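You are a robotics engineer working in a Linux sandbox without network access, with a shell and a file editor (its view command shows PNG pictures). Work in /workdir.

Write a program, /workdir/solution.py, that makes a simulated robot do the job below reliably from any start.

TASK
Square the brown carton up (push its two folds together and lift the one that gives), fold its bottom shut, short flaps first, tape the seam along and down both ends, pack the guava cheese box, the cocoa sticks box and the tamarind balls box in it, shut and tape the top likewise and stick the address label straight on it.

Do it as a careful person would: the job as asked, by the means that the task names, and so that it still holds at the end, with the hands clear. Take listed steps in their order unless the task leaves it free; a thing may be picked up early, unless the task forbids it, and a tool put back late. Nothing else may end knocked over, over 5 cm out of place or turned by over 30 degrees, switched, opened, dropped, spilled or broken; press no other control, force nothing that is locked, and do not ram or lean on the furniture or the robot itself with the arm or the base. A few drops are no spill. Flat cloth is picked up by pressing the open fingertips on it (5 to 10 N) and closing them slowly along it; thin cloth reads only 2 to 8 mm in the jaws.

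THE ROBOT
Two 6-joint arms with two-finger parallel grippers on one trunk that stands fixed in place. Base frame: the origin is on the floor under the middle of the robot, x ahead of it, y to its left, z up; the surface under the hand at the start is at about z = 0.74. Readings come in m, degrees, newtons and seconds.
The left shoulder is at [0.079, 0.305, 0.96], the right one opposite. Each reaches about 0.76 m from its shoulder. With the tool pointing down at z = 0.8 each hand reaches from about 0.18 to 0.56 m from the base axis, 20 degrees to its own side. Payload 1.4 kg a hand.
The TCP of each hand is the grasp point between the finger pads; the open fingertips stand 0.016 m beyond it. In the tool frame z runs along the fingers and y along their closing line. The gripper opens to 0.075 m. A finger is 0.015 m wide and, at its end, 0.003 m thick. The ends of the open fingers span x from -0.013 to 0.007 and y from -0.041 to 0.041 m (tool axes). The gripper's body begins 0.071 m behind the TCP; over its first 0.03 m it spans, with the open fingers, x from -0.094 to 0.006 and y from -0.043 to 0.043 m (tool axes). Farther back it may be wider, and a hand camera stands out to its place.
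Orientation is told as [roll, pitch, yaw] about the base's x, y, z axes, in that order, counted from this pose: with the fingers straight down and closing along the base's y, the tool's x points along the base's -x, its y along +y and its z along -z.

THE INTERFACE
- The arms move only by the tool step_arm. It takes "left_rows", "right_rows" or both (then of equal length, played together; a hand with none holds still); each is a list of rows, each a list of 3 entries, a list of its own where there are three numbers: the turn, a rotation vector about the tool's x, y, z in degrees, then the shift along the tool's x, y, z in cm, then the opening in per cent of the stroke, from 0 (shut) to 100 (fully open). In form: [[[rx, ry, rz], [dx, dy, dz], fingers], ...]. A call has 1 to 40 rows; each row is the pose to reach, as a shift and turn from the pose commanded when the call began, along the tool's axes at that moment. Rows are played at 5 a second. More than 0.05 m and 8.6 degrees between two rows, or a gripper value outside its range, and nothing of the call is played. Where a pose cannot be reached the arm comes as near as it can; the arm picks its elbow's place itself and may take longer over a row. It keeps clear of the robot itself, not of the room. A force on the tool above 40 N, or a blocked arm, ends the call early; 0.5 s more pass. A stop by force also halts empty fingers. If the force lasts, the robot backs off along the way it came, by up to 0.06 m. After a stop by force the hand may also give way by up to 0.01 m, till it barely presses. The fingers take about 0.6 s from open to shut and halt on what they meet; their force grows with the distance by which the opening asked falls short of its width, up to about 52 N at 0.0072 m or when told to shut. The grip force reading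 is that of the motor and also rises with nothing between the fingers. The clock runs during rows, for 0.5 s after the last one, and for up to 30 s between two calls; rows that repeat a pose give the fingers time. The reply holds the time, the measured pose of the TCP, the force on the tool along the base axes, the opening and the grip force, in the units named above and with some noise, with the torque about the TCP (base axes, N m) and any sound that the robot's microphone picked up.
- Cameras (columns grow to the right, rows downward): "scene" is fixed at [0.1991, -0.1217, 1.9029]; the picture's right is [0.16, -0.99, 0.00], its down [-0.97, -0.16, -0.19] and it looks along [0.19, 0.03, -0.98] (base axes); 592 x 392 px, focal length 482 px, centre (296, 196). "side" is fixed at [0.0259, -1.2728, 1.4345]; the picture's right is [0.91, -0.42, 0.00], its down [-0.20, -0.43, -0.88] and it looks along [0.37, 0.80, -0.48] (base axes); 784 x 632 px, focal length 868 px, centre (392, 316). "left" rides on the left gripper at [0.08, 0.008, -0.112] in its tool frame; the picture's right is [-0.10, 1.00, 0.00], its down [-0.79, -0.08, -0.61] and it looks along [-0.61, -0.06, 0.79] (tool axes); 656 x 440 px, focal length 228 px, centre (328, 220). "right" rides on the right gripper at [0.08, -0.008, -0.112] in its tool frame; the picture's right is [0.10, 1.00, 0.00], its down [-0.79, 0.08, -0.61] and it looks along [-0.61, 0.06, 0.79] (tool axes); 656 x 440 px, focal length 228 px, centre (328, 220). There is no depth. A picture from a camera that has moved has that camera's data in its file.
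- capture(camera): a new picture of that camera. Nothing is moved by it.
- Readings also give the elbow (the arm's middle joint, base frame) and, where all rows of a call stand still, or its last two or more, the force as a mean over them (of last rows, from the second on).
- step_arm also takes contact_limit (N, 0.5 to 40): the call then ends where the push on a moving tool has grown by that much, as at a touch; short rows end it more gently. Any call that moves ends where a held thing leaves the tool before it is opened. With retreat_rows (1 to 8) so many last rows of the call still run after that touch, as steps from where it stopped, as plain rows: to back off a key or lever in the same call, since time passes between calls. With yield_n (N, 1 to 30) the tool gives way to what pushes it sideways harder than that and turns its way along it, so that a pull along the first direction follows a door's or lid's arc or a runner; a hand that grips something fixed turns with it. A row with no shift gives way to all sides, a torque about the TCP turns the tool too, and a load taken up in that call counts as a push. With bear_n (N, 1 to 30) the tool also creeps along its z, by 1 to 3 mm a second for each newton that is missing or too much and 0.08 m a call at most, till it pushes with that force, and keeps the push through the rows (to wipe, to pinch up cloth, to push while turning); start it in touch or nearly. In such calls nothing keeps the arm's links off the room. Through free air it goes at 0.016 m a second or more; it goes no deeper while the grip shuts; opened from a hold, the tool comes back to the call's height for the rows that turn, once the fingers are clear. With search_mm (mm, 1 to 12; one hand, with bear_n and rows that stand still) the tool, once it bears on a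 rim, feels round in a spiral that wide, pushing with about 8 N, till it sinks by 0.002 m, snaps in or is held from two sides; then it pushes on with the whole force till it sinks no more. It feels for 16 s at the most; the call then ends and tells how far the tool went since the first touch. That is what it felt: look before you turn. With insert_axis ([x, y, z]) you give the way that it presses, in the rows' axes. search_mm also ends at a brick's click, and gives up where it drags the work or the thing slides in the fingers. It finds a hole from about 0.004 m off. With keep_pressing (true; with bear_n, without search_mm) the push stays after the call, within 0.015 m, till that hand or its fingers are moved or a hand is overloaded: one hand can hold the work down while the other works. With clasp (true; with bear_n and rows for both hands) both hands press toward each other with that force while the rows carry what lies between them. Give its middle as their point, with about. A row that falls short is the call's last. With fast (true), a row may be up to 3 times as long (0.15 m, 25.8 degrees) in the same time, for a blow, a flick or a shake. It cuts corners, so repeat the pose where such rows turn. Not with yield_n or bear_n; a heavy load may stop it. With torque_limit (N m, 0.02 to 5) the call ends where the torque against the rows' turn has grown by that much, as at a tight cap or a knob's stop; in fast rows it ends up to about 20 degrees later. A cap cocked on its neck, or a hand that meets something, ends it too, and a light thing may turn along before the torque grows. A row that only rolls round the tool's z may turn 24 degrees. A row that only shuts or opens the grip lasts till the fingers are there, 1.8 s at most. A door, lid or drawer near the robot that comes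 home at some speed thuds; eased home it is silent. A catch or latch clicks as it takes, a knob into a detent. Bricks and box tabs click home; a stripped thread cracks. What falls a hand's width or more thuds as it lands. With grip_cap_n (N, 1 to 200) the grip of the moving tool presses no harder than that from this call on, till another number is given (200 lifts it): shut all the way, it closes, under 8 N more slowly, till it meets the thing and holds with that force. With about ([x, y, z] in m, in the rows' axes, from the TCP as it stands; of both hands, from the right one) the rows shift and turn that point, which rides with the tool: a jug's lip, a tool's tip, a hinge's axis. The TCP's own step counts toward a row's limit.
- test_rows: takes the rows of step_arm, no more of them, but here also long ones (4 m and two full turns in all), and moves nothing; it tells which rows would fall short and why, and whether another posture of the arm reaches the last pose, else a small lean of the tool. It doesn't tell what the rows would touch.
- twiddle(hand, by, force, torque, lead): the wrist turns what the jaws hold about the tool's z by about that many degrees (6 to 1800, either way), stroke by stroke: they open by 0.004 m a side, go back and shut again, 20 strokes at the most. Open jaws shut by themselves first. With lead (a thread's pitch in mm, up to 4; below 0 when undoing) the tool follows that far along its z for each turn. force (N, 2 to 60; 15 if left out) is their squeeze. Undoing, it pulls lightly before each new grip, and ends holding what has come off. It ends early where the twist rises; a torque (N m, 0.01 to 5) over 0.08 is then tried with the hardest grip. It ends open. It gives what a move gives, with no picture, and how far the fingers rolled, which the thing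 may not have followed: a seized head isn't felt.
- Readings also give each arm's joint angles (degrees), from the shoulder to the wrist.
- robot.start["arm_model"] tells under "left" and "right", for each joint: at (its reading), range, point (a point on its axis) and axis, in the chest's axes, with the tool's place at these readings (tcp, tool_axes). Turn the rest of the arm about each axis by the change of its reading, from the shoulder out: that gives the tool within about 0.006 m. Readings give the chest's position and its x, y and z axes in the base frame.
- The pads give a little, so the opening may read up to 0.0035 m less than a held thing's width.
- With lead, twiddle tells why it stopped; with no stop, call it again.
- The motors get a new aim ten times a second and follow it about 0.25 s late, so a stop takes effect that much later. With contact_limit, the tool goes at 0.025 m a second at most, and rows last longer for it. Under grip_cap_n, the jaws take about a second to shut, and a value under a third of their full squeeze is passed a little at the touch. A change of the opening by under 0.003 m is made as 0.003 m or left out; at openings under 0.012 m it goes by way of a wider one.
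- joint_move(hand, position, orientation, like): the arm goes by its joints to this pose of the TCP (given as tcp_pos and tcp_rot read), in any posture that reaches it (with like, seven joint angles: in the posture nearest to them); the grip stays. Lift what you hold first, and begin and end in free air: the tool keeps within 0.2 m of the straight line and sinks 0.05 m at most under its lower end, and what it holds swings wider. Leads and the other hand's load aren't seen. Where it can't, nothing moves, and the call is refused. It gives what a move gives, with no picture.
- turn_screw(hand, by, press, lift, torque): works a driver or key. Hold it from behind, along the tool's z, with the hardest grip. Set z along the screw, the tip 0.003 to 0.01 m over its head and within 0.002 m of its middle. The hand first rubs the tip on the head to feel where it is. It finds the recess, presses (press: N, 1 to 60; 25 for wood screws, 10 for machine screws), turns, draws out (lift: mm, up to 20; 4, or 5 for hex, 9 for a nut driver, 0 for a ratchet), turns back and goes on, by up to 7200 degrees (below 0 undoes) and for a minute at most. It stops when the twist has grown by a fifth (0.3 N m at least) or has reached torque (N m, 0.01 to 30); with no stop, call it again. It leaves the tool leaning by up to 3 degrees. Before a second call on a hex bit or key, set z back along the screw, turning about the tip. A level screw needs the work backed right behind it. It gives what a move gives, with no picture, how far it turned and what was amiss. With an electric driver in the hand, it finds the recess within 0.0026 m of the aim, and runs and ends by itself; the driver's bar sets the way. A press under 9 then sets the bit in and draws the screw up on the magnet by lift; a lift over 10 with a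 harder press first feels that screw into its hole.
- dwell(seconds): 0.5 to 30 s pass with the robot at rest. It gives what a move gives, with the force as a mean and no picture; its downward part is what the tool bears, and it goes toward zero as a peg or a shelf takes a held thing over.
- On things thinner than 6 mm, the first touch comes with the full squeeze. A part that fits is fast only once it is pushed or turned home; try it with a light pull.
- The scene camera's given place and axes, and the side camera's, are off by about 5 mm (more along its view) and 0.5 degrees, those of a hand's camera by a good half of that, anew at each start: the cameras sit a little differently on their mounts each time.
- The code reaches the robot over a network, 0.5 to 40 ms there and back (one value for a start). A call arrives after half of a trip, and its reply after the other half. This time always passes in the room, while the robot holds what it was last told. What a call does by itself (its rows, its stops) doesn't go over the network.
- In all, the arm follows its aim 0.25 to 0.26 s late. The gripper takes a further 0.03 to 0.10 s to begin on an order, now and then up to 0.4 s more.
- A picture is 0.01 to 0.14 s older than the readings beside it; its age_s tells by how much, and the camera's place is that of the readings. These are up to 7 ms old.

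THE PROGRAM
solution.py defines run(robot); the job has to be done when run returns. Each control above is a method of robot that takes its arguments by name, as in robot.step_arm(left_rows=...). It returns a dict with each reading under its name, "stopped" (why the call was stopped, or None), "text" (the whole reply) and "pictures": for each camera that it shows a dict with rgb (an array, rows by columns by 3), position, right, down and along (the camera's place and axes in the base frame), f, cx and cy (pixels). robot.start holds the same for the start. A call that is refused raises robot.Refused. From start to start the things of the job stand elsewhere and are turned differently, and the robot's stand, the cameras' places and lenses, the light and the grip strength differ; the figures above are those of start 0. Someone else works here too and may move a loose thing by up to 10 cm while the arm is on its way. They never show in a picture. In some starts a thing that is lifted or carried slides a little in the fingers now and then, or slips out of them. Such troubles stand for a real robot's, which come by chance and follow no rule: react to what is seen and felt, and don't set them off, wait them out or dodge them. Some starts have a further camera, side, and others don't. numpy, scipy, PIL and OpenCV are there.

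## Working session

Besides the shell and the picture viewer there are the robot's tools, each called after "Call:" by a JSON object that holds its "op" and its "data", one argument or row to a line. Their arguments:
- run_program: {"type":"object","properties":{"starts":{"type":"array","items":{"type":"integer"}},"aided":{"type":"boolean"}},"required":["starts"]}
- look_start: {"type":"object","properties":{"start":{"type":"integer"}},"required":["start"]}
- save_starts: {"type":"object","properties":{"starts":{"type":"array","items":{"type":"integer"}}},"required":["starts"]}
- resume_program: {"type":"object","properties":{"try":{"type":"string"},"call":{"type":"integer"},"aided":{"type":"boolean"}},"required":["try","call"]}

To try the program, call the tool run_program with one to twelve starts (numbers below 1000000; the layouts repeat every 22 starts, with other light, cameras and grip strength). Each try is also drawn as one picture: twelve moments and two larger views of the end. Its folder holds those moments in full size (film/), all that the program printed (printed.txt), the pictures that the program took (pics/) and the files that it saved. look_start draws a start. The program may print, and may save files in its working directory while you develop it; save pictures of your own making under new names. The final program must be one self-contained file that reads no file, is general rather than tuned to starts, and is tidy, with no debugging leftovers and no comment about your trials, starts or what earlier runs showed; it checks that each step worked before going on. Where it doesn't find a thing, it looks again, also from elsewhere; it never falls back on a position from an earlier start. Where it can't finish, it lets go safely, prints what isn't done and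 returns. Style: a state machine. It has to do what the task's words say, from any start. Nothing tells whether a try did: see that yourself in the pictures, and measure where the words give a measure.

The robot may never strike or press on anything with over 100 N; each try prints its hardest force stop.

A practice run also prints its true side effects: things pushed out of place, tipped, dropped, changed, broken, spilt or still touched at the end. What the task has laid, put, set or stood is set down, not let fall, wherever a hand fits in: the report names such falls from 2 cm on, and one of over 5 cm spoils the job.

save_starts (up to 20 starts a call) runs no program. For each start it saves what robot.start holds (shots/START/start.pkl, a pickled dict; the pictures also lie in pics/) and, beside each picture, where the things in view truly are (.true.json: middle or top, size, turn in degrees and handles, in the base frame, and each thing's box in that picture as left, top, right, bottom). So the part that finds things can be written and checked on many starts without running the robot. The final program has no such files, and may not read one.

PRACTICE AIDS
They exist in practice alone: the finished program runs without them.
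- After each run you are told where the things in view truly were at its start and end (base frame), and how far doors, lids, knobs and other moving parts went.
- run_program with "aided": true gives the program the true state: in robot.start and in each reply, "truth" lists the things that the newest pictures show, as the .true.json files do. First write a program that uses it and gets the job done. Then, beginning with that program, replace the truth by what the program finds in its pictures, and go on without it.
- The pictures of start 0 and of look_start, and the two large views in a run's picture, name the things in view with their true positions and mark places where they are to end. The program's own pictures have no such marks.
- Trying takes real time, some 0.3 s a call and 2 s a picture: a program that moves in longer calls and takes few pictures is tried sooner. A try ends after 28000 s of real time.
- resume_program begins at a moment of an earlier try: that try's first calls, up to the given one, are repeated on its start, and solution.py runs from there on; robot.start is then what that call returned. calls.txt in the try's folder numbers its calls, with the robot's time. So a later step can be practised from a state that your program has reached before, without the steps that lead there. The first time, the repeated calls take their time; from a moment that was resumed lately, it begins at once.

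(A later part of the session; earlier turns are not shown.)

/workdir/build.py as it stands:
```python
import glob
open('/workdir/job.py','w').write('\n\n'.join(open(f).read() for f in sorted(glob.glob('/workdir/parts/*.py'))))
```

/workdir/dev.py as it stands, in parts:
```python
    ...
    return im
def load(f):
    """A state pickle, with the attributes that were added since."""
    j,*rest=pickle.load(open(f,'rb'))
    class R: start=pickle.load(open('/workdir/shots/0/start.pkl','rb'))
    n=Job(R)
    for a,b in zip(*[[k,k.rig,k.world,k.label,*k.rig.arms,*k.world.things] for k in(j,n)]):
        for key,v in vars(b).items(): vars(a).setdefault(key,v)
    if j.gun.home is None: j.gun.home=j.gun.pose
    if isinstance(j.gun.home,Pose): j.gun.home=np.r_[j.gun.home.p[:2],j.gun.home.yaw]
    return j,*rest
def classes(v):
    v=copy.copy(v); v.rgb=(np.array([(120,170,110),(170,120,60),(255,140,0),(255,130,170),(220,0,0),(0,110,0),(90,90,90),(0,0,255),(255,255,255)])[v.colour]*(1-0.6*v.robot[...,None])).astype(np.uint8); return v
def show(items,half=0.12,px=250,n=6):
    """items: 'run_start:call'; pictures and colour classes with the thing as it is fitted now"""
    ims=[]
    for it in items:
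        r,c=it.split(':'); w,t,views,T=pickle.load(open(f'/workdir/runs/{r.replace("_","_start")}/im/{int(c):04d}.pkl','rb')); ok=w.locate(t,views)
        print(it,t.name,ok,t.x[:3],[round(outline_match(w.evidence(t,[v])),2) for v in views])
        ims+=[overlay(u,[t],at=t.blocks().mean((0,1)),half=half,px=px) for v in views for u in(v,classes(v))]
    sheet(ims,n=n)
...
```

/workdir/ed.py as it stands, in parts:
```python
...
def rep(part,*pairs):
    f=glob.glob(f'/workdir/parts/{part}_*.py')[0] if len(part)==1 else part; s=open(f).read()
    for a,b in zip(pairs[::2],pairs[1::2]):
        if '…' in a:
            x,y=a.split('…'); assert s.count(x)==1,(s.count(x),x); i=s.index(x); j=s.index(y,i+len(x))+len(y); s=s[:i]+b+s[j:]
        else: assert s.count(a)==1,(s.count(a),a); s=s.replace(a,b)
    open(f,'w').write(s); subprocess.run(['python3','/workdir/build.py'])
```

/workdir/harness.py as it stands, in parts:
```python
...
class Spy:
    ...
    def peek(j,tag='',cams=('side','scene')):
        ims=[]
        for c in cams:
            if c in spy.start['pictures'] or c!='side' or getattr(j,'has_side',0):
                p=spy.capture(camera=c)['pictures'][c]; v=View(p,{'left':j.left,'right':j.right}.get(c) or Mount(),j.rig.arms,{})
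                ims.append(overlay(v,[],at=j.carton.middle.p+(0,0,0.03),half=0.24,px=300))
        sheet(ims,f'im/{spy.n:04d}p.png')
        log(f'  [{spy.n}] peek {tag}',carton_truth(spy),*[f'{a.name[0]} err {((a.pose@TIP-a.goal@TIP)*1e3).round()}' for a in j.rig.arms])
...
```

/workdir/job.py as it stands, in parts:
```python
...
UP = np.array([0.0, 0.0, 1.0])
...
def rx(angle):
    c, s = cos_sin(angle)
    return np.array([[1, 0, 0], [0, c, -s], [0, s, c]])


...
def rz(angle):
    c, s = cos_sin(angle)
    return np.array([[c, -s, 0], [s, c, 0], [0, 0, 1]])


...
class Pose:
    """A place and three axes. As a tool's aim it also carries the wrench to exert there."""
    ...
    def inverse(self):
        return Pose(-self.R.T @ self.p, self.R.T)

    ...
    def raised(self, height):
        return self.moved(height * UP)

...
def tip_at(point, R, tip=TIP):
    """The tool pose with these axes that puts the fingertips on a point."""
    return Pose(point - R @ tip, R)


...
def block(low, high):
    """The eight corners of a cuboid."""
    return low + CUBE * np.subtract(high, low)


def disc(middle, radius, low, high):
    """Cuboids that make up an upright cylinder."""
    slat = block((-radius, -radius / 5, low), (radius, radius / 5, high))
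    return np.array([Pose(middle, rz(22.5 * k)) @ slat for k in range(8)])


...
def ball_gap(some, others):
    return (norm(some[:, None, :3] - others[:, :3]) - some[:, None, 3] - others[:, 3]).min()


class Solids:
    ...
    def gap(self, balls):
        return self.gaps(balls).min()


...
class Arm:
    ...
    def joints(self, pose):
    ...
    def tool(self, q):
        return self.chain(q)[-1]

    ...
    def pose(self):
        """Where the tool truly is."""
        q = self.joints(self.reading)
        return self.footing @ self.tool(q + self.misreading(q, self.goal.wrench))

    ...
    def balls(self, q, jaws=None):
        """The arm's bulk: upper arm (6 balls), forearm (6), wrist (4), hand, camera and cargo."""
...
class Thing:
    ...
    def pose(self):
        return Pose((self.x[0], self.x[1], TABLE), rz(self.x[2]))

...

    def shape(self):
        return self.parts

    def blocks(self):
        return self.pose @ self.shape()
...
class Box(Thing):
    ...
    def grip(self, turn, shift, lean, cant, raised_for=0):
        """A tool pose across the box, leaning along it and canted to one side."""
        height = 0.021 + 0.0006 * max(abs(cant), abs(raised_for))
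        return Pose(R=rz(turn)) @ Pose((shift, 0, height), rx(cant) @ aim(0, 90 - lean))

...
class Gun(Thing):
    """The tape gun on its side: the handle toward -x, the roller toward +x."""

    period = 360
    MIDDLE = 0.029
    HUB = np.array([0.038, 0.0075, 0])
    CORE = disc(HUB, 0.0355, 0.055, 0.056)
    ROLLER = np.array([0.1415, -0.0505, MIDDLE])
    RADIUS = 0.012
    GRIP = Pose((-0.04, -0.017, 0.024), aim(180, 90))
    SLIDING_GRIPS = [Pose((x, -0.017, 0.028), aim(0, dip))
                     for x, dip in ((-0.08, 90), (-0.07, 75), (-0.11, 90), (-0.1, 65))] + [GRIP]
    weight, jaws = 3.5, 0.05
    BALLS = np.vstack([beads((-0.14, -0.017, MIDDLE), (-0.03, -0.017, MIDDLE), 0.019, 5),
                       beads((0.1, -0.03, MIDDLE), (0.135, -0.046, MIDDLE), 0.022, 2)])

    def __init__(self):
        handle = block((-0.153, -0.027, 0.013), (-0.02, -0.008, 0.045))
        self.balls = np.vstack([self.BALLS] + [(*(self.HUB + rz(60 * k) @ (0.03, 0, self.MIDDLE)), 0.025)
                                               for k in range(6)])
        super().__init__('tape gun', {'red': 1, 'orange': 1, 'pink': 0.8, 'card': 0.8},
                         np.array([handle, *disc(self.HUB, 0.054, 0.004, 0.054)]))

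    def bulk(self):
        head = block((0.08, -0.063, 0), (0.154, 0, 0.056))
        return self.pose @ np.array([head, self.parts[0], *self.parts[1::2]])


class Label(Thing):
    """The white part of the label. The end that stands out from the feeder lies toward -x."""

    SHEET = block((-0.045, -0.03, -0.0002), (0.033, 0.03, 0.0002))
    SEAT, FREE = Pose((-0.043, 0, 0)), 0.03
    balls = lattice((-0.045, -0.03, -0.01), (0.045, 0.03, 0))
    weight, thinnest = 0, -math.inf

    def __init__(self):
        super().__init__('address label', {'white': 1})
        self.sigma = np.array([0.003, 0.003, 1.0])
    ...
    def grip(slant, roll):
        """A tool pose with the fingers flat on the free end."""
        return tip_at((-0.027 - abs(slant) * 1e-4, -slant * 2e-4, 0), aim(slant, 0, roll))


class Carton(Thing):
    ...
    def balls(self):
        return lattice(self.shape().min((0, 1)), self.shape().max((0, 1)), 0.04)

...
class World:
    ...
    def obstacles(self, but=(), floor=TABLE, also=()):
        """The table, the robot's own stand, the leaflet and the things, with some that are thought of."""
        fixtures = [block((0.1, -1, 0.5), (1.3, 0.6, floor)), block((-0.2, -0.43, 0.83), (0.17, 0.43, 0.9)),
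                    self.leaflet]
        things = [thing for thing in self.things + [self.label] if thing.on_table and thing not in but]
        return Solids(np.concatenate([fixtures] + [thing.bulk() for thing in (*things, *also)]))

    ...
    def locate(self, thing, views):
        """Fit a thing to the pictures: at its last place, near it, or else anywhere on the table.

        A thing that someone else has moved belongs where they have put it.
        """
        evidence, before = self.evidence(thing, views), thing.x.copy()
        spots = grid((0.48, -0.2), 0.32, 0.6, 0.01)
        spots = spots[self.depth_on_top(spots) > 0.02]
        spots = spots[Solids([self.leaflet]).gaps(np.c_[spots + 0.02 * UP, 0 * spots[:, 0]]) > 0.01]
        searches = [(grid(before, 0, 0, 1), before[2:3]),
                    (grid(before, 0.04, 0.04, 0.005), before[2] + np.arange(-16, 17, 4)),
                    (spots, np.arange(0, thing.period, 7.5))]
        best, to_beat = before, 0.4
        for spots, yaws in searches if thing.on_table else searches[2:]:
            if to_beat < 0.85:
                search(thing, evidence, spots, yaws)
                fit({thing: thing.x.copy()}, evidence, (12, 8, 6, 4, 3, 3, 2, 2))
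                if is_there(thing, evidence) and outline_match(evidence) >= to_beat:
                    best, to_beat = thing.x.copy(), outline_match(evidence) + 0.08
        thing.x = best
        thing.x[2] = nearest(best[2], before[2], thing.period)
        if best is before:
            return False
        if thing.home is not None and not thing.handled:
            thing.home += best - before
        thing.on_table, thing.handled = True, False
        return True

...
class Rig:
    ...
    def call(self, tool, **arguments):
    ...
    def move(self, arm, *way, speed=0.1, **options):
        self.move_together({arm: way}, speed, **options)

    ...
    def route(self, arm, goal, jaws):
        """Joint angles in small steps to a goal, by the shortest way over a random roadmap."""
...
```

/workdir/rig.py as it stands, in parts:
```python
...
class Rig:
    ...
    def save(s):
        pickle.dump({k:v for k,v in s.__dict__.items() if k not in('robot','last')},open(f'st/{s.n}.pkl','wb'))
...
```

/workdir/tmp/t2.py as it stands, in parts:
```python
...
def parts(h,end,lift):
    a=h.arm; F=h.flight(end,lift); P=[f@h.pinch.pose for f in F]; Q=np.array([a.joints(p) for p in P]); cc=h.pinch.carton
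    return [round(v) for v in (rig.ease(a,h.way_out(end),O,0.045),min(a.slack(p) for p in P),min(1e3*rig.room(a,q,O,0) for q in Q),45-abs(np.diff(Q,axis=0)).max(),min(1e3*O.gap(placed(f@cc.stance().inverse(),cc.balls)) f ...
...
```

View /workdir/runs/156_start223/im/0358p.png

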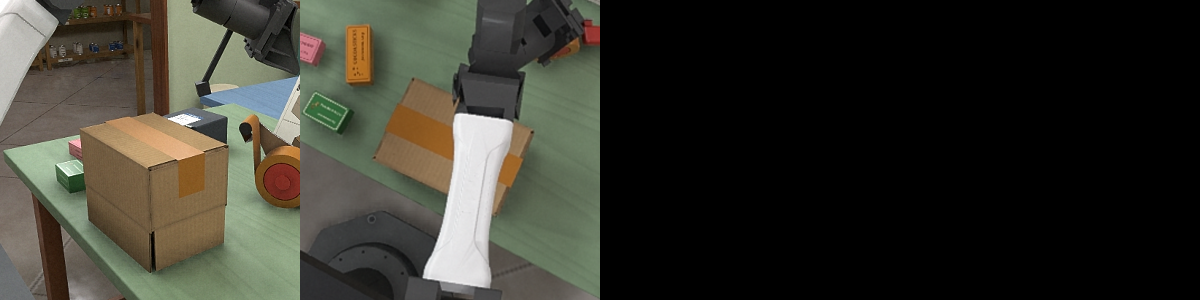

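```bash
cd /workdir && cat > _t.py <<'E'
from dev import *
for f,drop in (('runs/156_start223/st/353.pkl',(0.662,-0.194,135)),('runs/155_start201/st/374.pkl',(0.632,-0.274,110))):
    j,*_=load(f); rig=j.rig; a=j.right
    goal=(j.gun.pose@a.grip).raised(0.03)
    print(f,'q0',a.joints(a.goal).round(),'q1',a.joints(goal).round(),'carton',j.carton.x[:3],'leaflet',j.world.leaflet.min(0),j.world.leaflet.max(0))
    for seed in range(4):
        job.RANDOM=np.random.default_rng(seed)
        Q=rig.route(a,a.joints(goal),0); O=j.world.obstacles()
        print(' seed',seed,len(Q))
        for q in Q[::max(len(Q)//10,1)]:
            P=a.tool(q)@a.grip.inverse(); b=a.balls(q); n=len(a.cargo)
            print('   ',q.round(),P.p,'yaw %.0f'%P.yaw,'up',P.R[2].round(2),'obst %.0f'%(1e3*O.gap(b[-n:])),'hand %.0f'%(1e3*O.gap(b[3:-n])),'self %.0f'%(1e3*ball_gap(b[-n:],b[:16])))
        if seed==1: break
E
python3 _t.py
```

```text
runs/156_start223/st/353.pkl q0 [ 66.  32.  68.  -7. -64. -18.] q1 [-43.  55.  67.  58.   1. 102.] carton [  0.428  -0.117 -87.259] leaflet [ 0.808 -0.396  0.701] [1.04  0.054 1.039]
 seed 0 86
    [ 65.  32.  68.  -6. -63. -16.] [0.455 0.102 1.117] yaw -89 up [-0.94  0.33  0.01] obst 105 hand 149 self 107
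    [ 55.  34.  67.  -0. -58.  -5.] [0.525 0.053 1.078] yaw -111 up [-0.97  0.25  0.08] obst 55 hand 133 self 107
    [ 44.  36.  67.   5. -52.   6.] [ 0.582 -0.011  1.036] yaw -148 up [-0.97  0.15  0.17] obst 25 hand 88 self 107
    [ 34.  38.  67.  11. -46.  17.] [ 0.622 -0.084  0.993] yaw 172 up [-0.96  0.04  0.28] obst 51 hand 58 self 107
    [ 23.  40.  67.  17. -41.  28.] [ 0.646 -0.164  0.952] yaw 145 up [-0.91 -0.08  0.4 ] obst 60 hand 39 self 109
    [ 13.  41.  67.  23. -35.  39.] [ 0.651 -0.244  0.913] yaw 126 up [-0.83 -0.19  0.52] obst 62 hand 35 self 110
    [  3.  44.  67.  29. -29.  51.] [ 0.638 -0.315  0.871] yaw 112 up [-0.71 -0.27  0.65] obst 45 hand 33 self 111
    [ -7.  46.  67.  35. -22.  62.] [ 0.613 -0.379  0.837] yaw 98 up [-0.55 -0.31  0.78] obst 38 hand 54 self 112
    [-17.  49.  67.  42. -16.  73.] [ 0.58  -0.437  0.81 ] yaw 83 up [-0.37 -0.3   0.88] obst 37 hand 97 self 113
    [-27.  51.  67.  48.  -9.  84.] [ 0.541 -0.488  0.79 ] yaw 66 up [-0.2  -0.23  0.95] obst 34 hand 70 self 114
    [-37.  53.  67.  54.  -3.  95.] [ 0.499 -0.535  0.776] yaw 47 up [-0.06 -0.1   0.99] obst 33 hand 50 self 114
 seed 1 86
    [ 65.  32.  67.  -6. -64. -16.] [0.455 0.103 1.117] yaw -89 up [-0.94  0.33  0.01] obst 106 hand 149 self 107
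    [ 55.  34.  67.   1. -59.  -3.] [0.521 0.056 1.081] yaw -113 up [-0.97  0.22  0.08] obst 65 hand 139 self 107
    [ 45.  35.  66.   7. -54.  10.] [ 0.575 -0.002  1.043] yaw -162 up [-0.98  0.09  0.17] obst 35 hand 99 self 107
    [ 35.  37.  65.  14. -49.  23.] [ 0.615 -0.07   1.005] yaw 153 up [-0.96 -0.05  0.27] obst 51 hand 69 self 108
    [ 25.  39.  65.  20. -44.  36.] [ 0.641 -0.144  0.969] yaw 128 up [-0.91 -0.18  0.38] obst 60 hand 55 self 109
    [ 15.  41.  65.  26. -38.  48.] [ 0.65  -0.222  0.928] yaw 115 up [-0.82 -0.27  0.51] obst 64 hand 50 self 110
    [  5.  43.  65.  32. -31.  57.] [ 0.641 -0.298  0.884] yaw 105 up [-0.69 -0.32  0.64] obst 62 hand 48 self 111
    [ -6.  46.  65.  38. -24.  67.] [ 0.618 -0.368  0.847] yaw 93 up [-0.54 -0.34  0.77] obst 50 hand 57 self 113
    [-16.  48.  66.  43. -17.  77.] [ 0.585 -0.431  0.817] yaw 80 up [-0.37 -0.31  0.87] obst 44 hand 104 self 114
    [-26.  51.  66.  49. -10.  87.] [ 0.545 -0.486  0.794] yaw 64 up [-0.21 -0.23  0.95] obst 38 hand 74 self 114
    [-37.  53.  66.  55.  -3.  96.] [ 0.5   -0.535  0.777] yaw 46 up [-0.07 -0.1   0.99] obst 34 hand 51 self 114
runs/155_start201/st/374.pkl q0 [ 68.  30.  73. -14. -64. -21.] q1 [-43.  55.  66.  59.  -0. 102.] carton [  0.419  -0.11  -86.011] leaflet [ 0.803 -0.394  0.701] [1.035 0.046 1.039]
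 seed 0 88
    [ 67.  30.  73. -13. -63. -19.] [0.442 0.108 1.116] yaw -88 up [-0.94  0.33  0.01] obst 103 hand 152 self 109
    [ 56.  32.  72.  -7. -58.  -8.] [0.513 0.062 1.079] yaw -108 up [-0.96  0.26  0.08] obst 56 hand 127 self 109
    [ 46.  34.  72.  -0. -53.   3.] [0.572 0.001 1.039] yaw -143 up [-0.97  0.16  0.17] obst 26 hand 85 self 109
    [ 36.  36.  71.   6. -47.  14.] [ 0.615 -0.071  0.998] yaw 178 up [-0.96  0.06  0.27] obst 52 hand 55 self 109
    [ 25.  38.  70.  12. -42.  25.] [ 0.642 -0.149  0.958] yaw 150 up [-0.92 -0.06  0.39] obst 65 hand 37 self 110
    [ 15.  40.  69.  18. -36.  36.] [ 0.651 -0.23   0.92 ] yaw 130 up [-0.85 -0.17  0.5 ] obst 65 hand 35 self 111
    [  5.  43.  69.  25. -30.  47.] [ 0.641 -0.302  0.878] yaw 116 up [-0.73 -0.25  0.64] obst 48 hand 34 self 112
    [ -5.  45.  68.  32. -24.  58.] [ 0.618 -0.369  0.843] yaw 102 up [-0.58 -0.3   0.76] obst 39 hand 52 self 113
    [-15.  48.  68.  39. -18.  70.] [ 0.586 -0.429  0.815] yaw 87 up [-0.41 -0.3   0.86] obst 37 hand 102 self 114
    [-25.  51.  67.  46. -12.  81.] [ 0.547 -0.482  0.794] yaw 71 up [-0.23 -0.25  0.94] obst 35 hand 74 self 114
    [-35.  53.  66.  53.  -6.  92.] [ 0.505 -0.529  0.779] yaw 53 up [-0.09 -0.14  0.99] obst 33 hand 53 self 114
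 seed 1 88
    [ 67.  30.  73. -13. -63. -19.] [0.442 0.109 1.116] yaw -88 up [-0.94  0.33  0.01] obst 104 hand 152 self 109
    [ 57.  32.  71.  -6. -58.  -6.] [0.508 0.071 1.083] yaw -110 up [-0.97  0.21  0.08] obst 71 hand 135 self 109
    [ 47.  34.  70.   1. -53.   7.] [0.565 0.019 1.047] yaw -160 up [-0.98  0.08  0.16] obst 46 hand 99 self 109
    [ 38.  36.  68.   8. -48.  21.] [ 0.61  -0.042  1.011] yaw 153 up [-0.96 -0.06  0.26] obst 57 hand 69 self 110
    [ 28.  39.  68.  14. -42.  32.] [ 0.64  -0.116  0.968] yaw 135 up [-0.91 -0.17  0.38] obst 68 hand 49 self 110
    [ 17.  41.  67.  21. -36.  42.] [ 0.651 -0.196  0.922] yaw 124 up [-0.82 -0.25  0.52] obst 70 hand 42 self 111
    [  7.  43.  67.  27. -30.  52.] [ 0.645 -0.275  0.881] yaw 113 up [-0.7  -0.31  0.65] obst 57 hand 42 self 112
    [ -3.  46.  67.  34. -24.  62.] [ 0.624 -0.349  0.846] yaw 100 up [-0.55 -0.33  0.77] obst 47 hand 50 self 113
    [-14.  48.  67.  40. -18.  73.] [ 0.592 -0.416  0.817] yaw 86 up [-0.38 -0.32  0.87] obst 43 hand 100 self 114
    [-24.  51.  66.  47. -12.  83.] [ 0.552 -0.475  0.796] yaw 70 up [-0.22 -0.25  0.94] obst 38 hand 76 self 114
    [-34.  53.  66.  53.  -6.  93.] [ 0.508 -0.526  0.78 ] yaw 52 up [-0.08 -0.14  0.99] obst 34 hand 54 self 114
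```

```bash
cd /workdir && cat > exp.py <<'E'
from dev import *
def run(j,log,save):
    rig,a=j.rig,j.right
    goal=(j.gun.pose@a.grip).raised(0.03)
    job.RANDOM=np.random.default_rng(0)
    Q=rig.route(a,a.joints(goal),0); a.trim=np.zeros(6)
    for i in range(0,len(Q),9):
        try: rig.move(a,*[a.tool(q) for q in Q[i:i+9]],speed=0.2)
        except Trouble as e: log('TROUBLE',e); j.peek('',('side','scene','left','right')); break
        r=rig.call('dwell',seconds=0.5); log(i,(a.pose@a.grip.inverse()).p,r['right_contact_force'],r['right_opening'],r['right_grasp_force'])
        j.peek('',('side','scene','left','right'))
E
EXP=1 ./R 156_start223 353
```

```text
/workdir/runs/156_start223/st/353.pkl
```

Call:
{"op": "resume_program", "data": {
  "try": "156_start223",
  "call": 353,
  "aided": true
}}

```text
start 223: the program ran to its end; ended at 575 s after 60 calls; force stops 0; side effects: parcel gun is still touched; picture: runs/157_start223/film.png
truly, at the start (base frame, m): brown carton middle [0.505, -0.149, 0.742], turned -78.0 degrees; guava cheese box middle [0.475, 0.258, 0.756], turned -82.0 degrees; brown carton inside top [0.461, -0.158, 0.813], turned -78.0 degrees; cocoa sticks box middle [0.666, 0.059, 0.758], turned -1.0 degrees; tamarind balls box middle [0.498, 0.073, 0.759], turned -19.0 degrees; address label middle [0.684, 0.173, 0.815], turned -79.0 degrees; brown carton left bottom flap middle [0.417, -0.132, 0.748], turned to 0.0 degrees (shut 90.0, open 0.0); brown carton front bottom flap middle [0.421, -0.167, 0.742], turned to 0.0 degrees (shut 90.0, open 0.0); brown carton left wall middle [0.498, -0.114, 0.748], turned to 2.0 degrees (shut 90.0, open 0.0); brown carton back bottom flap middle [0.451, -0.304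, 0.751], turned to 0.0 degrees (shut 90.0, open 0.0); brown carton right bottom flap middle [0.462, -0.337, 0.744], turned to -0.0 degrees (shut 90.0, open 0.0); brown carton left top flap middle [0.578, -0.097, 0.748], turned to 0.0 degrees (shut 90.0, open 0.0); brown carton back wall middle [0.535, -0.285, 0.751], turned to 178.0 degrees (shut 90.0, open 0.0); brown carton front top flap middle [0.589, -0.13, 0.742], turned to 0.0 degrees (shut 90.0, open 0.0); brown carton right wall middle [0.543, -0.32, 0.744], turned to 2.0 degrees (shut 90.0, open 0.0); brown carton back top flap middle [0.619, -0.267, 0.751], turned to 0.0 degrees (shut 90.0, open 0.0)
truly, at the end (base frame, m): brown carton middle [0.36, -0.121, 0.861], turned -87.0 degrees; guava cheese box middle [0.475, 0.258, 0.756], turned -82.0 degrees; brown carton inside top [0.432, -0.118, 0.906], turned -87.0 degrees; cocoa sticks box middle [0.513, 0.139, 0.758], turned 30.0 degrees; tamarind balls box middle [0.39, 0.136, 0.759], turned -91.0 degrees; address label middle [0.684, 0.173, 0.815], turned -79.0 degrees; red tape gun middle [0.47, -0.567, 0.796], turned 34.0 degrees; brown carton right top flap middle [0.437, -0.225, 0.779], turned to -0.0 degrees (shut 90.0, open 0.0); brown carton right wall middle [0.437, -0.225, 0.861], turned to 89.9 degrees (shut 90.0, open 0.0); brown carton right bottom flap middle [0.435, -0.189, 0.908], turned to 90.0 degrees (shut 90.0, open 0.0)
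truly, parts that move: brown carton left bottom flap turns from 90 (shut) to 0 (open) degrees: 0 at the start, 0 to 94.1 on the way, 90 at the end; brown carton front bottom flap turns from 90 (shut) to 0 (open) degrees: 0 at the start, 0 to 90.4 on the way, 90.3 at the end; brown carton left wall turns from 90 (shut) to 0 (open) degrees: 2 at the start, 2 to 135 on the way, 89.9 at the end; brown carton back bottom flap turns from 90 (shut) to 0 (open) degrees: 0 at the start, -2.9 to 90.3 on the way, 90.3 at the end; brown carton right bottom flap turns from 90 (shut) to 0 (open) degrees: -0 at the start, -0 to 95 on the way, 90 at the end; brown carton left top flap turns from 90 (shut) to 0 (open) degrees: 0 at the start, 0 to 0 on the way, 0 at the end; brown carton back wall turns from 90 (shut) to 0 (open) degrees: 178 at the start, 45 to 178 on the way, 90.1 at the end; brown carton front top flap turns from 90 (shut) to 0 (open) degrees: 0 at the start, -0.9 to 6.2 on the way, -0.9 at the end
```

```bash
cd /workdir && cut -c1-170 runs/157_start223/log.txt | grep -v peek; ls runs/157_start223/im; python3 - <<'E'
from PIL import Image
import glob
fs=sorted(glob.glob('/workdir/runs/157_start223/im/*p.png'))[1:7]
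ims=[Image.open(f).crop((0,0,600,300)) for f in fs]
o=Image.new('RGB',(1800,600))
for i,im in enumerate(ims): o.paste(im,(i%3*600,i//3*300))
o.save('/workdir/tmp/a.png')
E
```

```text
0 [0.528 0.051 1.083] [-4.5, -6.4, -7.0] 0.0219 53.0
9 [ 0.588 -0.022  1.032] [0.4, 0.4, -2.5] 0.0219 52.9
18 [ 0.631 -0.103  0.985] [1.0, 1.3, -2.8] 0.0219 53.0
27 [ 0.651 -0.195  0.94 ] [-2.3, -2.6, -4.2] 0.0219 52.6
36 [ 0.649 -0.282  0.894] [-0.9, -0.5, -2.9] 0.0219 53.1
45 [ 0.623 -0.36   0.853] [-2.7, -0.2, -1.8] 0.0219 53.1
54 [ 0.589 -0.425  0.819] [-1.4, -0.4, -2.5] 0.0219 52.7
63 [ 0.546 -0.487  0.793] [-1.6, 1.6, -2.6] 0.0219 52.6
72 [ 0.497 -0.541  0.778] [-4.1, 3.4, -3.3] 0.0219 52.8
81 [ 0.469 -0.566  0.77 ] [-4.0, 2.9, -1.8] 0.0219 53.3
0359p.png
0365p.png
0371p.png
0377p.png
0383p.png
0389p.png
0395p.png
0401p.png
0407p.png
0413p.png
```

View /workdir/tmp/a.png

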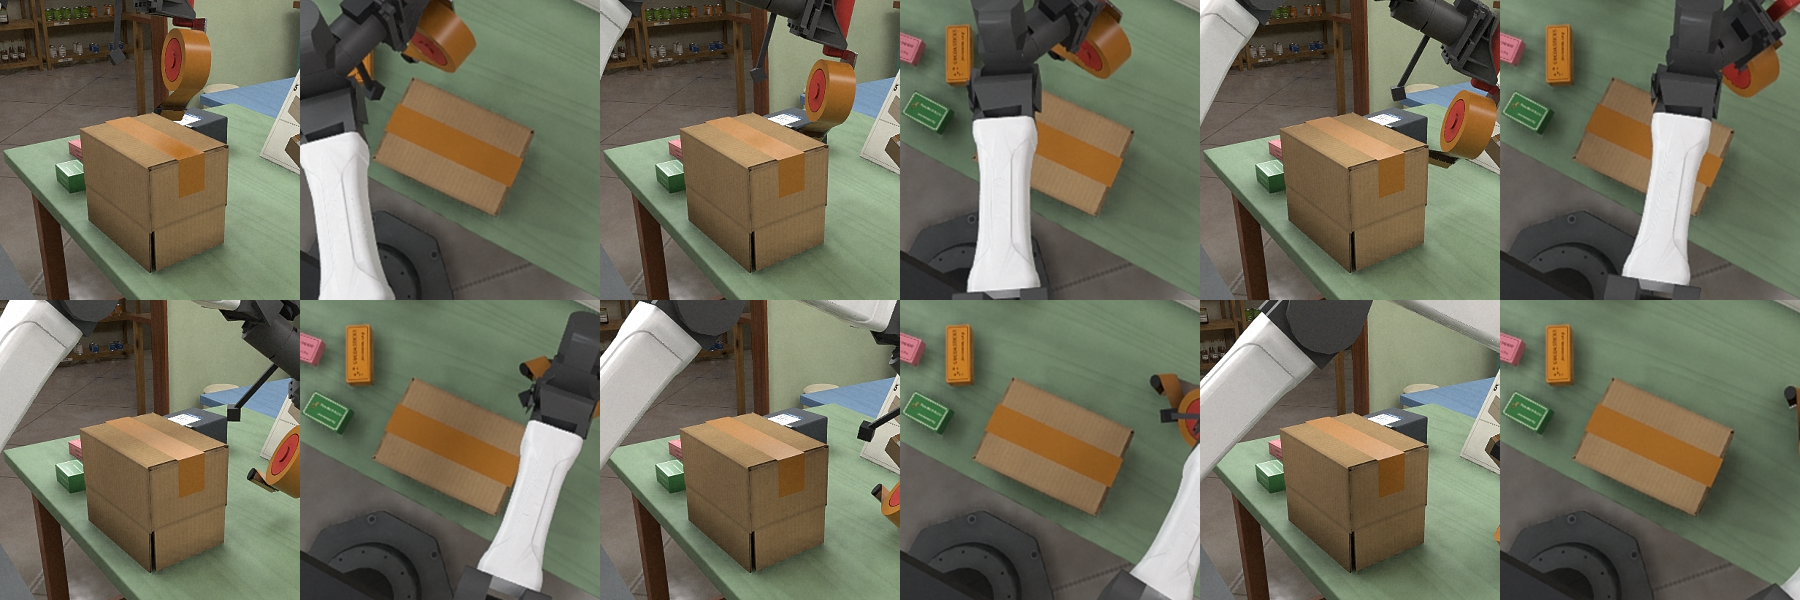

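```bash
cd /workdir && ./R 156_start223 353 "put the tape gun down" "lay the carton on its end"
```

```text
/workdir/runs/156_start223/st/353.pkl
```

Call:
{"op": "resume_program", "data": {
  "try": "156_start223",
  "call": 353,
  "aided": true
}}

```text
start 223: the program ran to its end; ended at 558 s after 8 calls; force stops 0; side effects: none; picture: runs/158_start223/film.png
truly, at the start (base frame, m): brown carton middle [0.505, -0.149, 0.742], turned -78.0 degrees; guava cheese box middle [0.475, 0.258, 0.756], turned -82.0 degrees; brown carton inside top [0.461, -0.158, 0.813], turned -78.0 degrees; cocoa sticks box middle [0.666, 0.059, 0.758], turned -1.0 degrees; tamarind balls box middle [0.498, 0.073, 0.759], turned -19.0 degrees; address label middle [0.684, 0.173, 0.815], turned -79.0 degrees; brown carton left bottom flap middle [0.417, -0.132, 0.748], turned to 0.0 degrees (shut 90.0, open 0.0); brown carton front bottom flap middle [0.421, -0.167, 0.742], turned to 0.0 degrees (shut 90.0, open 0.0); brown carton left wall middle [0.498, -0.114, 0.748], turned to 2.0 degrees (shut 90.0, open 0.0); brown carton back bottom flap middle [0.451, -0.304, 0.751], turned to 0.0 degrees (shut 90.0, open 0.0); brown carton right bottom flap middle [0.462, -0.337, 0.744], turned to -0.0 degrees (shut 90.0, open 0.0); brown carton left top flap middle [0.578, -0.097, 0.748], turned to 0.0 degrees (shut 90.0, open 0.0); brown carton back wall middle [0.535, -0.285, 0.751], turned to 178.0 degrees (shut 90.0, open 0.0); brown carton front top flap middle [0.589, -0.13, 0.742], turned to 0.0 degrees (shut 90.0, open 0.0); brown carton right wall middle [0.543, -0.32, 0.744], turned to 2.0 degrees (shut 90.0, open 0.0); brown carton back top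 flap middle [0.619, -0.267, 0.751], turned to 0.0 degrees (shut 90.0, open 0.0)
truly, at the end (base frame, m): brown carton middle [0.36, -0.121, 0.861], turned -87.0 degrees; guava cheese box middle [0.475, 0.258, 0.756], turned -82.0 degrees; brown carton inside top [0.432, -0.118, 0.906], turned -87.0 degrees; cocoa sticks box middle [0.513, 0.139, 0.758], turned 30.0 degrees; tamarind balls box middle [0.39, 0.136, 0.759], turned -91.0 degrees; address label middle [0.684, 0.173, 0.815], turned -79.0 degrees; red tape gun middle [0.474, -0.568, 0.769], turned 34.0 degrees; brown carton right wall middle [0.437, -0.225, 0.861], turned to 89.9 degrees (shut 90.0, open 0.0); brown carton right top flap middle [0.437, -0.225, 0.779], turned to -0.0 degrees (shut 90.0, open 0.0); brown carton right bottom flap middle [0.435, -0.189, 0.908], turned to 90.0 degrees (shut 90.0, open 0.0)
truly, parts that move: brown carton left bottom flap turns from 90 (shut) to 0 (open) degrees: 0 at the start, 0 to 90 on the way, 90 at the end; brown carton front bottom flap turns from 90 (shut) to 0 (open) degrees: 0 at the start, 0 to 90.3 on the way, 90.3 at the end; brown carton left wall turns from 90 (shut) to 0 (open) degrees: 2 at the start, 2 to 89.9 on the way, 89.9 at the end; brown carton back bottom flap turns from 90 (shut) to 0 (open) degrees: 0 at the start, 0 to 90.3 on the way, 90.3 at the end; brown carton right bottom flap turns from 90 (shut) to 0 (open) degrees: -0 at the start, -0 to 90 on the way, 90 at the end; brown carton left top flap turns from 90 (shut) to 0 (open) degrees: 0 at the start, 0 to 0 on the way, 0 at the end; brown carton back wall turns from 90 (shut) to 0 (open) degrees: 178 at the start, 90.1 to 178 on the way, 90.1 at the end; brown carton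 front top flap turns from 90 (shut) to 0 (open) degrees: 0 at the start, 0 to 0 on the way, 0 at the end
```

```bash
cd /workdir && ./G | head -20
```

```text
== runs/158_start223
[353] t=544 put the tape gun down
 [361] tape .83 [.473 -.565] 34.0 | [.474 -.568 34]
[361] t=558 end, real 23 cpu 1
```

```bash
cd /workdir && cat parts/a_geometry.py | sed -n 1,182p; cat ed.py
```

```text
"""Make up a brown carton, pack three boxes in it, tape it shut and label it.

The job is a state machine (class Job). Things are found by fitting their outlines to the
pictures; the same fit calibrates the arms and the cameras. Lengths are in metres, angles in
degrees and forces in newtons.
"""
import collections
import contextlib
import copy
import functools
import heapq
import itertools
import math
import re

import cv2
import numpy as np
from scipy import ndimage
from scipy.spatial.transform import Rotation

TABLE = 0.74
UP = np.array([0.0, 0.0, 1.0])
TIP = np.array([0.0, 0.0, 0.016])
TOOL_DOWN = np.diag([-1.0, 1.0, -1.0])
RANDOM = np.random.default_rng(0)


class Trouble(Exception):
    """A step did not work; it may be tried again."""


class Moved(Trouble):
    """A thing is not where a step was planned for; the step has to be planned anew."""


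# ------------------------------------------------------------------------------ geometry

def cos_sin(angle):
    return math.cos(math.radians(angle)), math.sin(math.radians(angle))


def rx(angle):
    c, s = cos_sin(angle)
    return np.array([[1, 0, 0], [0, c, -s], [0, s, c]])


def ry(angle):
    c, s = cos_sin(angle)
    return np.array([[c, 0, s], [0, 1, 0], [-s, 0, c]])


def rz(angle):
    c, s = cos_sin(angle)
    return np.array([[c, -s, 0], [s, c, 0], [0, 0, 1]])


def norm(vectors):
    return np.linalg.norm(vectors, axis=-1)


def unit(vectors):
    return np.asarray(vectors) / norm(vectors)[..., None]


def heading(vector):
    return math.degrees(math.atan2(vector[1], vector[0]))


def nearest(angle, wanted, period=180):
    """The angle, changed by whole periods to lie nearest to the wanted one."""
    return (angle - wanted + period / 2) % period - period / 2 + wanted


def aim(azimuth, dip, roll=0):
    """Tool axes that point along an azimuth and dip below level; unrolled, the camera is below."""
    return rz(azimuth) @ ry(90 + dip) @ rz(roll)


class Pose:
    """A place and three axes. As a tool's aim it also carries the wrench to exert there."""

    def __init__(self, p=(0, 0, 0), R=np.eye(3), wrench=np.zeros(6)):
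        self.p, self.R, self.wrench = np.asarray(p, float), R, wrench

    def __matmul__(self, other):
        if isinstance(other, Pose):
            return Pose(self.p + self.R @ other.p, self.R @ other.R)
        return np.asarray(other, float) @ self.R.T + self.p

    @property
    def yaw(self):
        return heading(self.R[:, 0])

    def inverse(self):
        return Pose(-self.R.T @ self.p, self.R.T)

    def moved(self, shift):
        return Pose(self.p + shift, self.R)

    def raised(self, height):
        return self.moved(height * UP)

    def backed(self, distance):
        return self.moved(-distance * self.R[:, 2])

    def turned(self, R):
        return Pose(self.p, self.R @ R)

    def pressing(self, force, at=TIP):
        return Pose(self.p, self.R, np.r_[force, np.cross(self.R @ at, force)])

    def turn_to(self, other):
        return Rotation.from_matrix(self.R.T @ other.R).as_rotvec(degrees=True)

    def is_near(self, other, distance, angle):
        return norm(other.p - self.p) <= distance and norm(self.turn_to(other)) <= angle

    def toward(self, other, share):
        return Pose(self.p + (other.p - self.p) * share,
                    self.R @ rotation(self.turn_to(other) * share),
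                    self.wrench + (other.wrench - self.wrench) * share)


def rotation(vector):
    return cv2.Rodrigues(np.radians(vector))[0]


def tip_at(point, R, tip=TIP):
    """The tool pose with these axes that puts the fingertips on a point."""
    return Pose(point - R @ tip, R)


CUBE = np.array(list(itertools.product((0.0, 1.0), repeat=3)))


def block(low, high):
    """The eight corners of a cuboid."""
    return low + CUBE * np.subtract(high, low)


def disc(middle, radius, low, high):
    """Cuboids that make up an upright cylinder."""
    slat = block((-radius, -radius / 5, low), (radius, radius / 5, high))
    return np.array([Pose(middle, rz(22.5 * k)) @ slat for k in range(8)])


def beads(first, last, radius, count):
    """A row of balls, each as x, y, z and radius."""
    return np.c_[np.linspace(first, last, count), np.full(count, radius)]


def lattice(low, high, step=0.025):
    """Points that fill a cuboid, as balls of no size."""
    axes = [np.linspace(a, b, math.ceil((b - a) / step) + 1) for a, b in zip(low, high)]
    return np.array(list(itertools.product(*axes, [0])))


def placed(pose, balls):
    return np.c_[pose @ balls[:, :3], balls[:, 3]]


def ball_gap(some, others):
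    return (norm(some[:, None, :3] - others[:, :3]) - some[:, None, 3] - others[:, 3]).min()


class Solids:
    """Cuboids to keep clear of."""

    def __init__(self, blocks):
        blocks = np.asarray(blocks)
        edges = blocks[:, [4, 2, 1]] - blocks[:, :1]
        self.axes, self.half = unit(edges), norm(edges) / 2
        self.origin = np.einsum('bij,bj->bi', self.axes, blocks.mean(1))

    def gaps(self, balls):
        local = (balls[:, :3] @ self.axes.reshape(-1, 3).T).reshape(len(balls), -1, 3)
        beyond = np.abs(local - self.origin) - self.half
        distance = norm(np.maximum(beyond, 0)) + np.minimum(beyond.max(2), 0)
        return distance.min(1) - balls[:, 3]

    def gap(self, balls):
        return self.gaps(balls).min()
import glob,subprocess
def rep(part,*pairs):
    f=glob.glob(f'/workdir/parts/{part}_*.py')[0] if len(part)==1 else part; s=open(f).read()
    for a,b in zip(pairs[::2],pairs[1::2]):
        if '…' in a:
            x,y=a.split('…'); assert s.count(x)==1,(s.count(x),x); i=s.index(x); j=s.index(y,i+len(x))+len(y); s=s[:i]+b+s[j:]
        else: assert s.count(a)==1,(s.count(a),a); s=s.replace(a,b)
    open(f,'w').write(s); subprocess.run(['python3','/workdir/build.py'])
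```

```bash
cd /workdir && cp job.py tmp/job_156.py && python3 - <<'E'
from ed import rep
rep('c',
'''    def shape(self):
        return self.parts

    def blocks''','''    def guises(self):
        """The values of x for all the ways in which the thing may rest on its place."""
        return [self.x.copy()]

    def shape(self):
        return self.parts

    def blocks''',
'''    """The tape gun on its side: the handle toward -x, the roller toward +x."""
''','''    """The tape gun on its side: the handle toward -x, the roller toward +x.

    The last entry of x tells whether it stands on its edge instead, as it may after a fall.
    """
''',
'''    weight, jaws = 3.5, 0.05
''','''    ON_EDGE = tip_at((HUB[0], 0, 0.054), rx(-90) @ rz(-21), HUB + MIDDLE * UP)
    weight, jaws = 3.5, 0.05
''',
'''                         np.array([handle, *disc(self.HUB, 0.054, 0.004, 0.054)]))

    def bulk(self):
        head = block((0.08, -0.063, 0), (0.154, 0, 0.056))
        return self.pose @ np.array([head, self.parts[0], *self.parts[1::2]])
''','''                         np.array([handle, *disc(self.HUB, 0.054, 0.004, 0.054)]))
        self.x, self.sigma = np.zeros(4), np.r_[self.sigma, 0]

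    @property
    def stance(self):
        return self.ON_EDGE if self.x[3] else Pose()

    def guises(self):
        return [np.r_[self.x[:3], on_edge] for on_edge in ((0, 1) if self.handled or self.x[3] else (0,))]

    def shape(self):
        return self.stance @ self.parts

    def bulk(self):
        head = block((0.08, -0.063, 0), (0.154, 0, 0.056))
        return self.pose @ self.stance @ np.array([head, self.parts[0], *self.parts[1::2]])
''')
rep('e',
'''        for spots, yaws in searches if thing.on_table else searches[2:]:
            if to_beat < 0.85:
''','''        for guise, (spots, yaws) in itertools.product(thing.guises(), searches if thing.on_table else searches[2:]):
            if to_beat < 0.85:
                thing.x = guise.copy()
''')
rep('./dev.py',"    return j,*rest\n","    up(j.gun)\n    return j,*rest\n","def load(f):","def up(g):\n    if isinstance(g,Gun) and len(g.x)==3:\n        g.x=np.r_[g.x,0]; g.sigma=np.r_[g.sigma,0]\n        if g.home is not None: g.home=np.r_[g.home,0]\ndef load(f):",
"'rb')); ok=w.locate(t,views)","'rb')); up(w.gun); ok=w.locate(t,views)","t.x[:3],[round","t.x[:4],[round")
E
cat > _t.py <<'E'
from dev import *
import glob
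print([f[-8:-4] for f in sorted(glob.glob('runs/155_start201/im/0[34]*.pkl'))])
show(['156_223:363','156_223:370','155_201:384'],half=0.2,px=300)
E
python3 _t.py
```

```text
['0384', '0391']
156_223:363 tape gun True [  0.711  -0.196 123.21    1.   ] [np.float64(0.7), np.float64(0.0)]
156_223:370 tape gun True [  0.711  -0.198 123.591   1.   ] [np.float64(0.7), np.float64(0.0), np.float64(0.54)]
155_201:384 tape gun True [  0.666  -0.311 127.204   1.   ] [np.float64(0.72), np.float64(0.0)]
```

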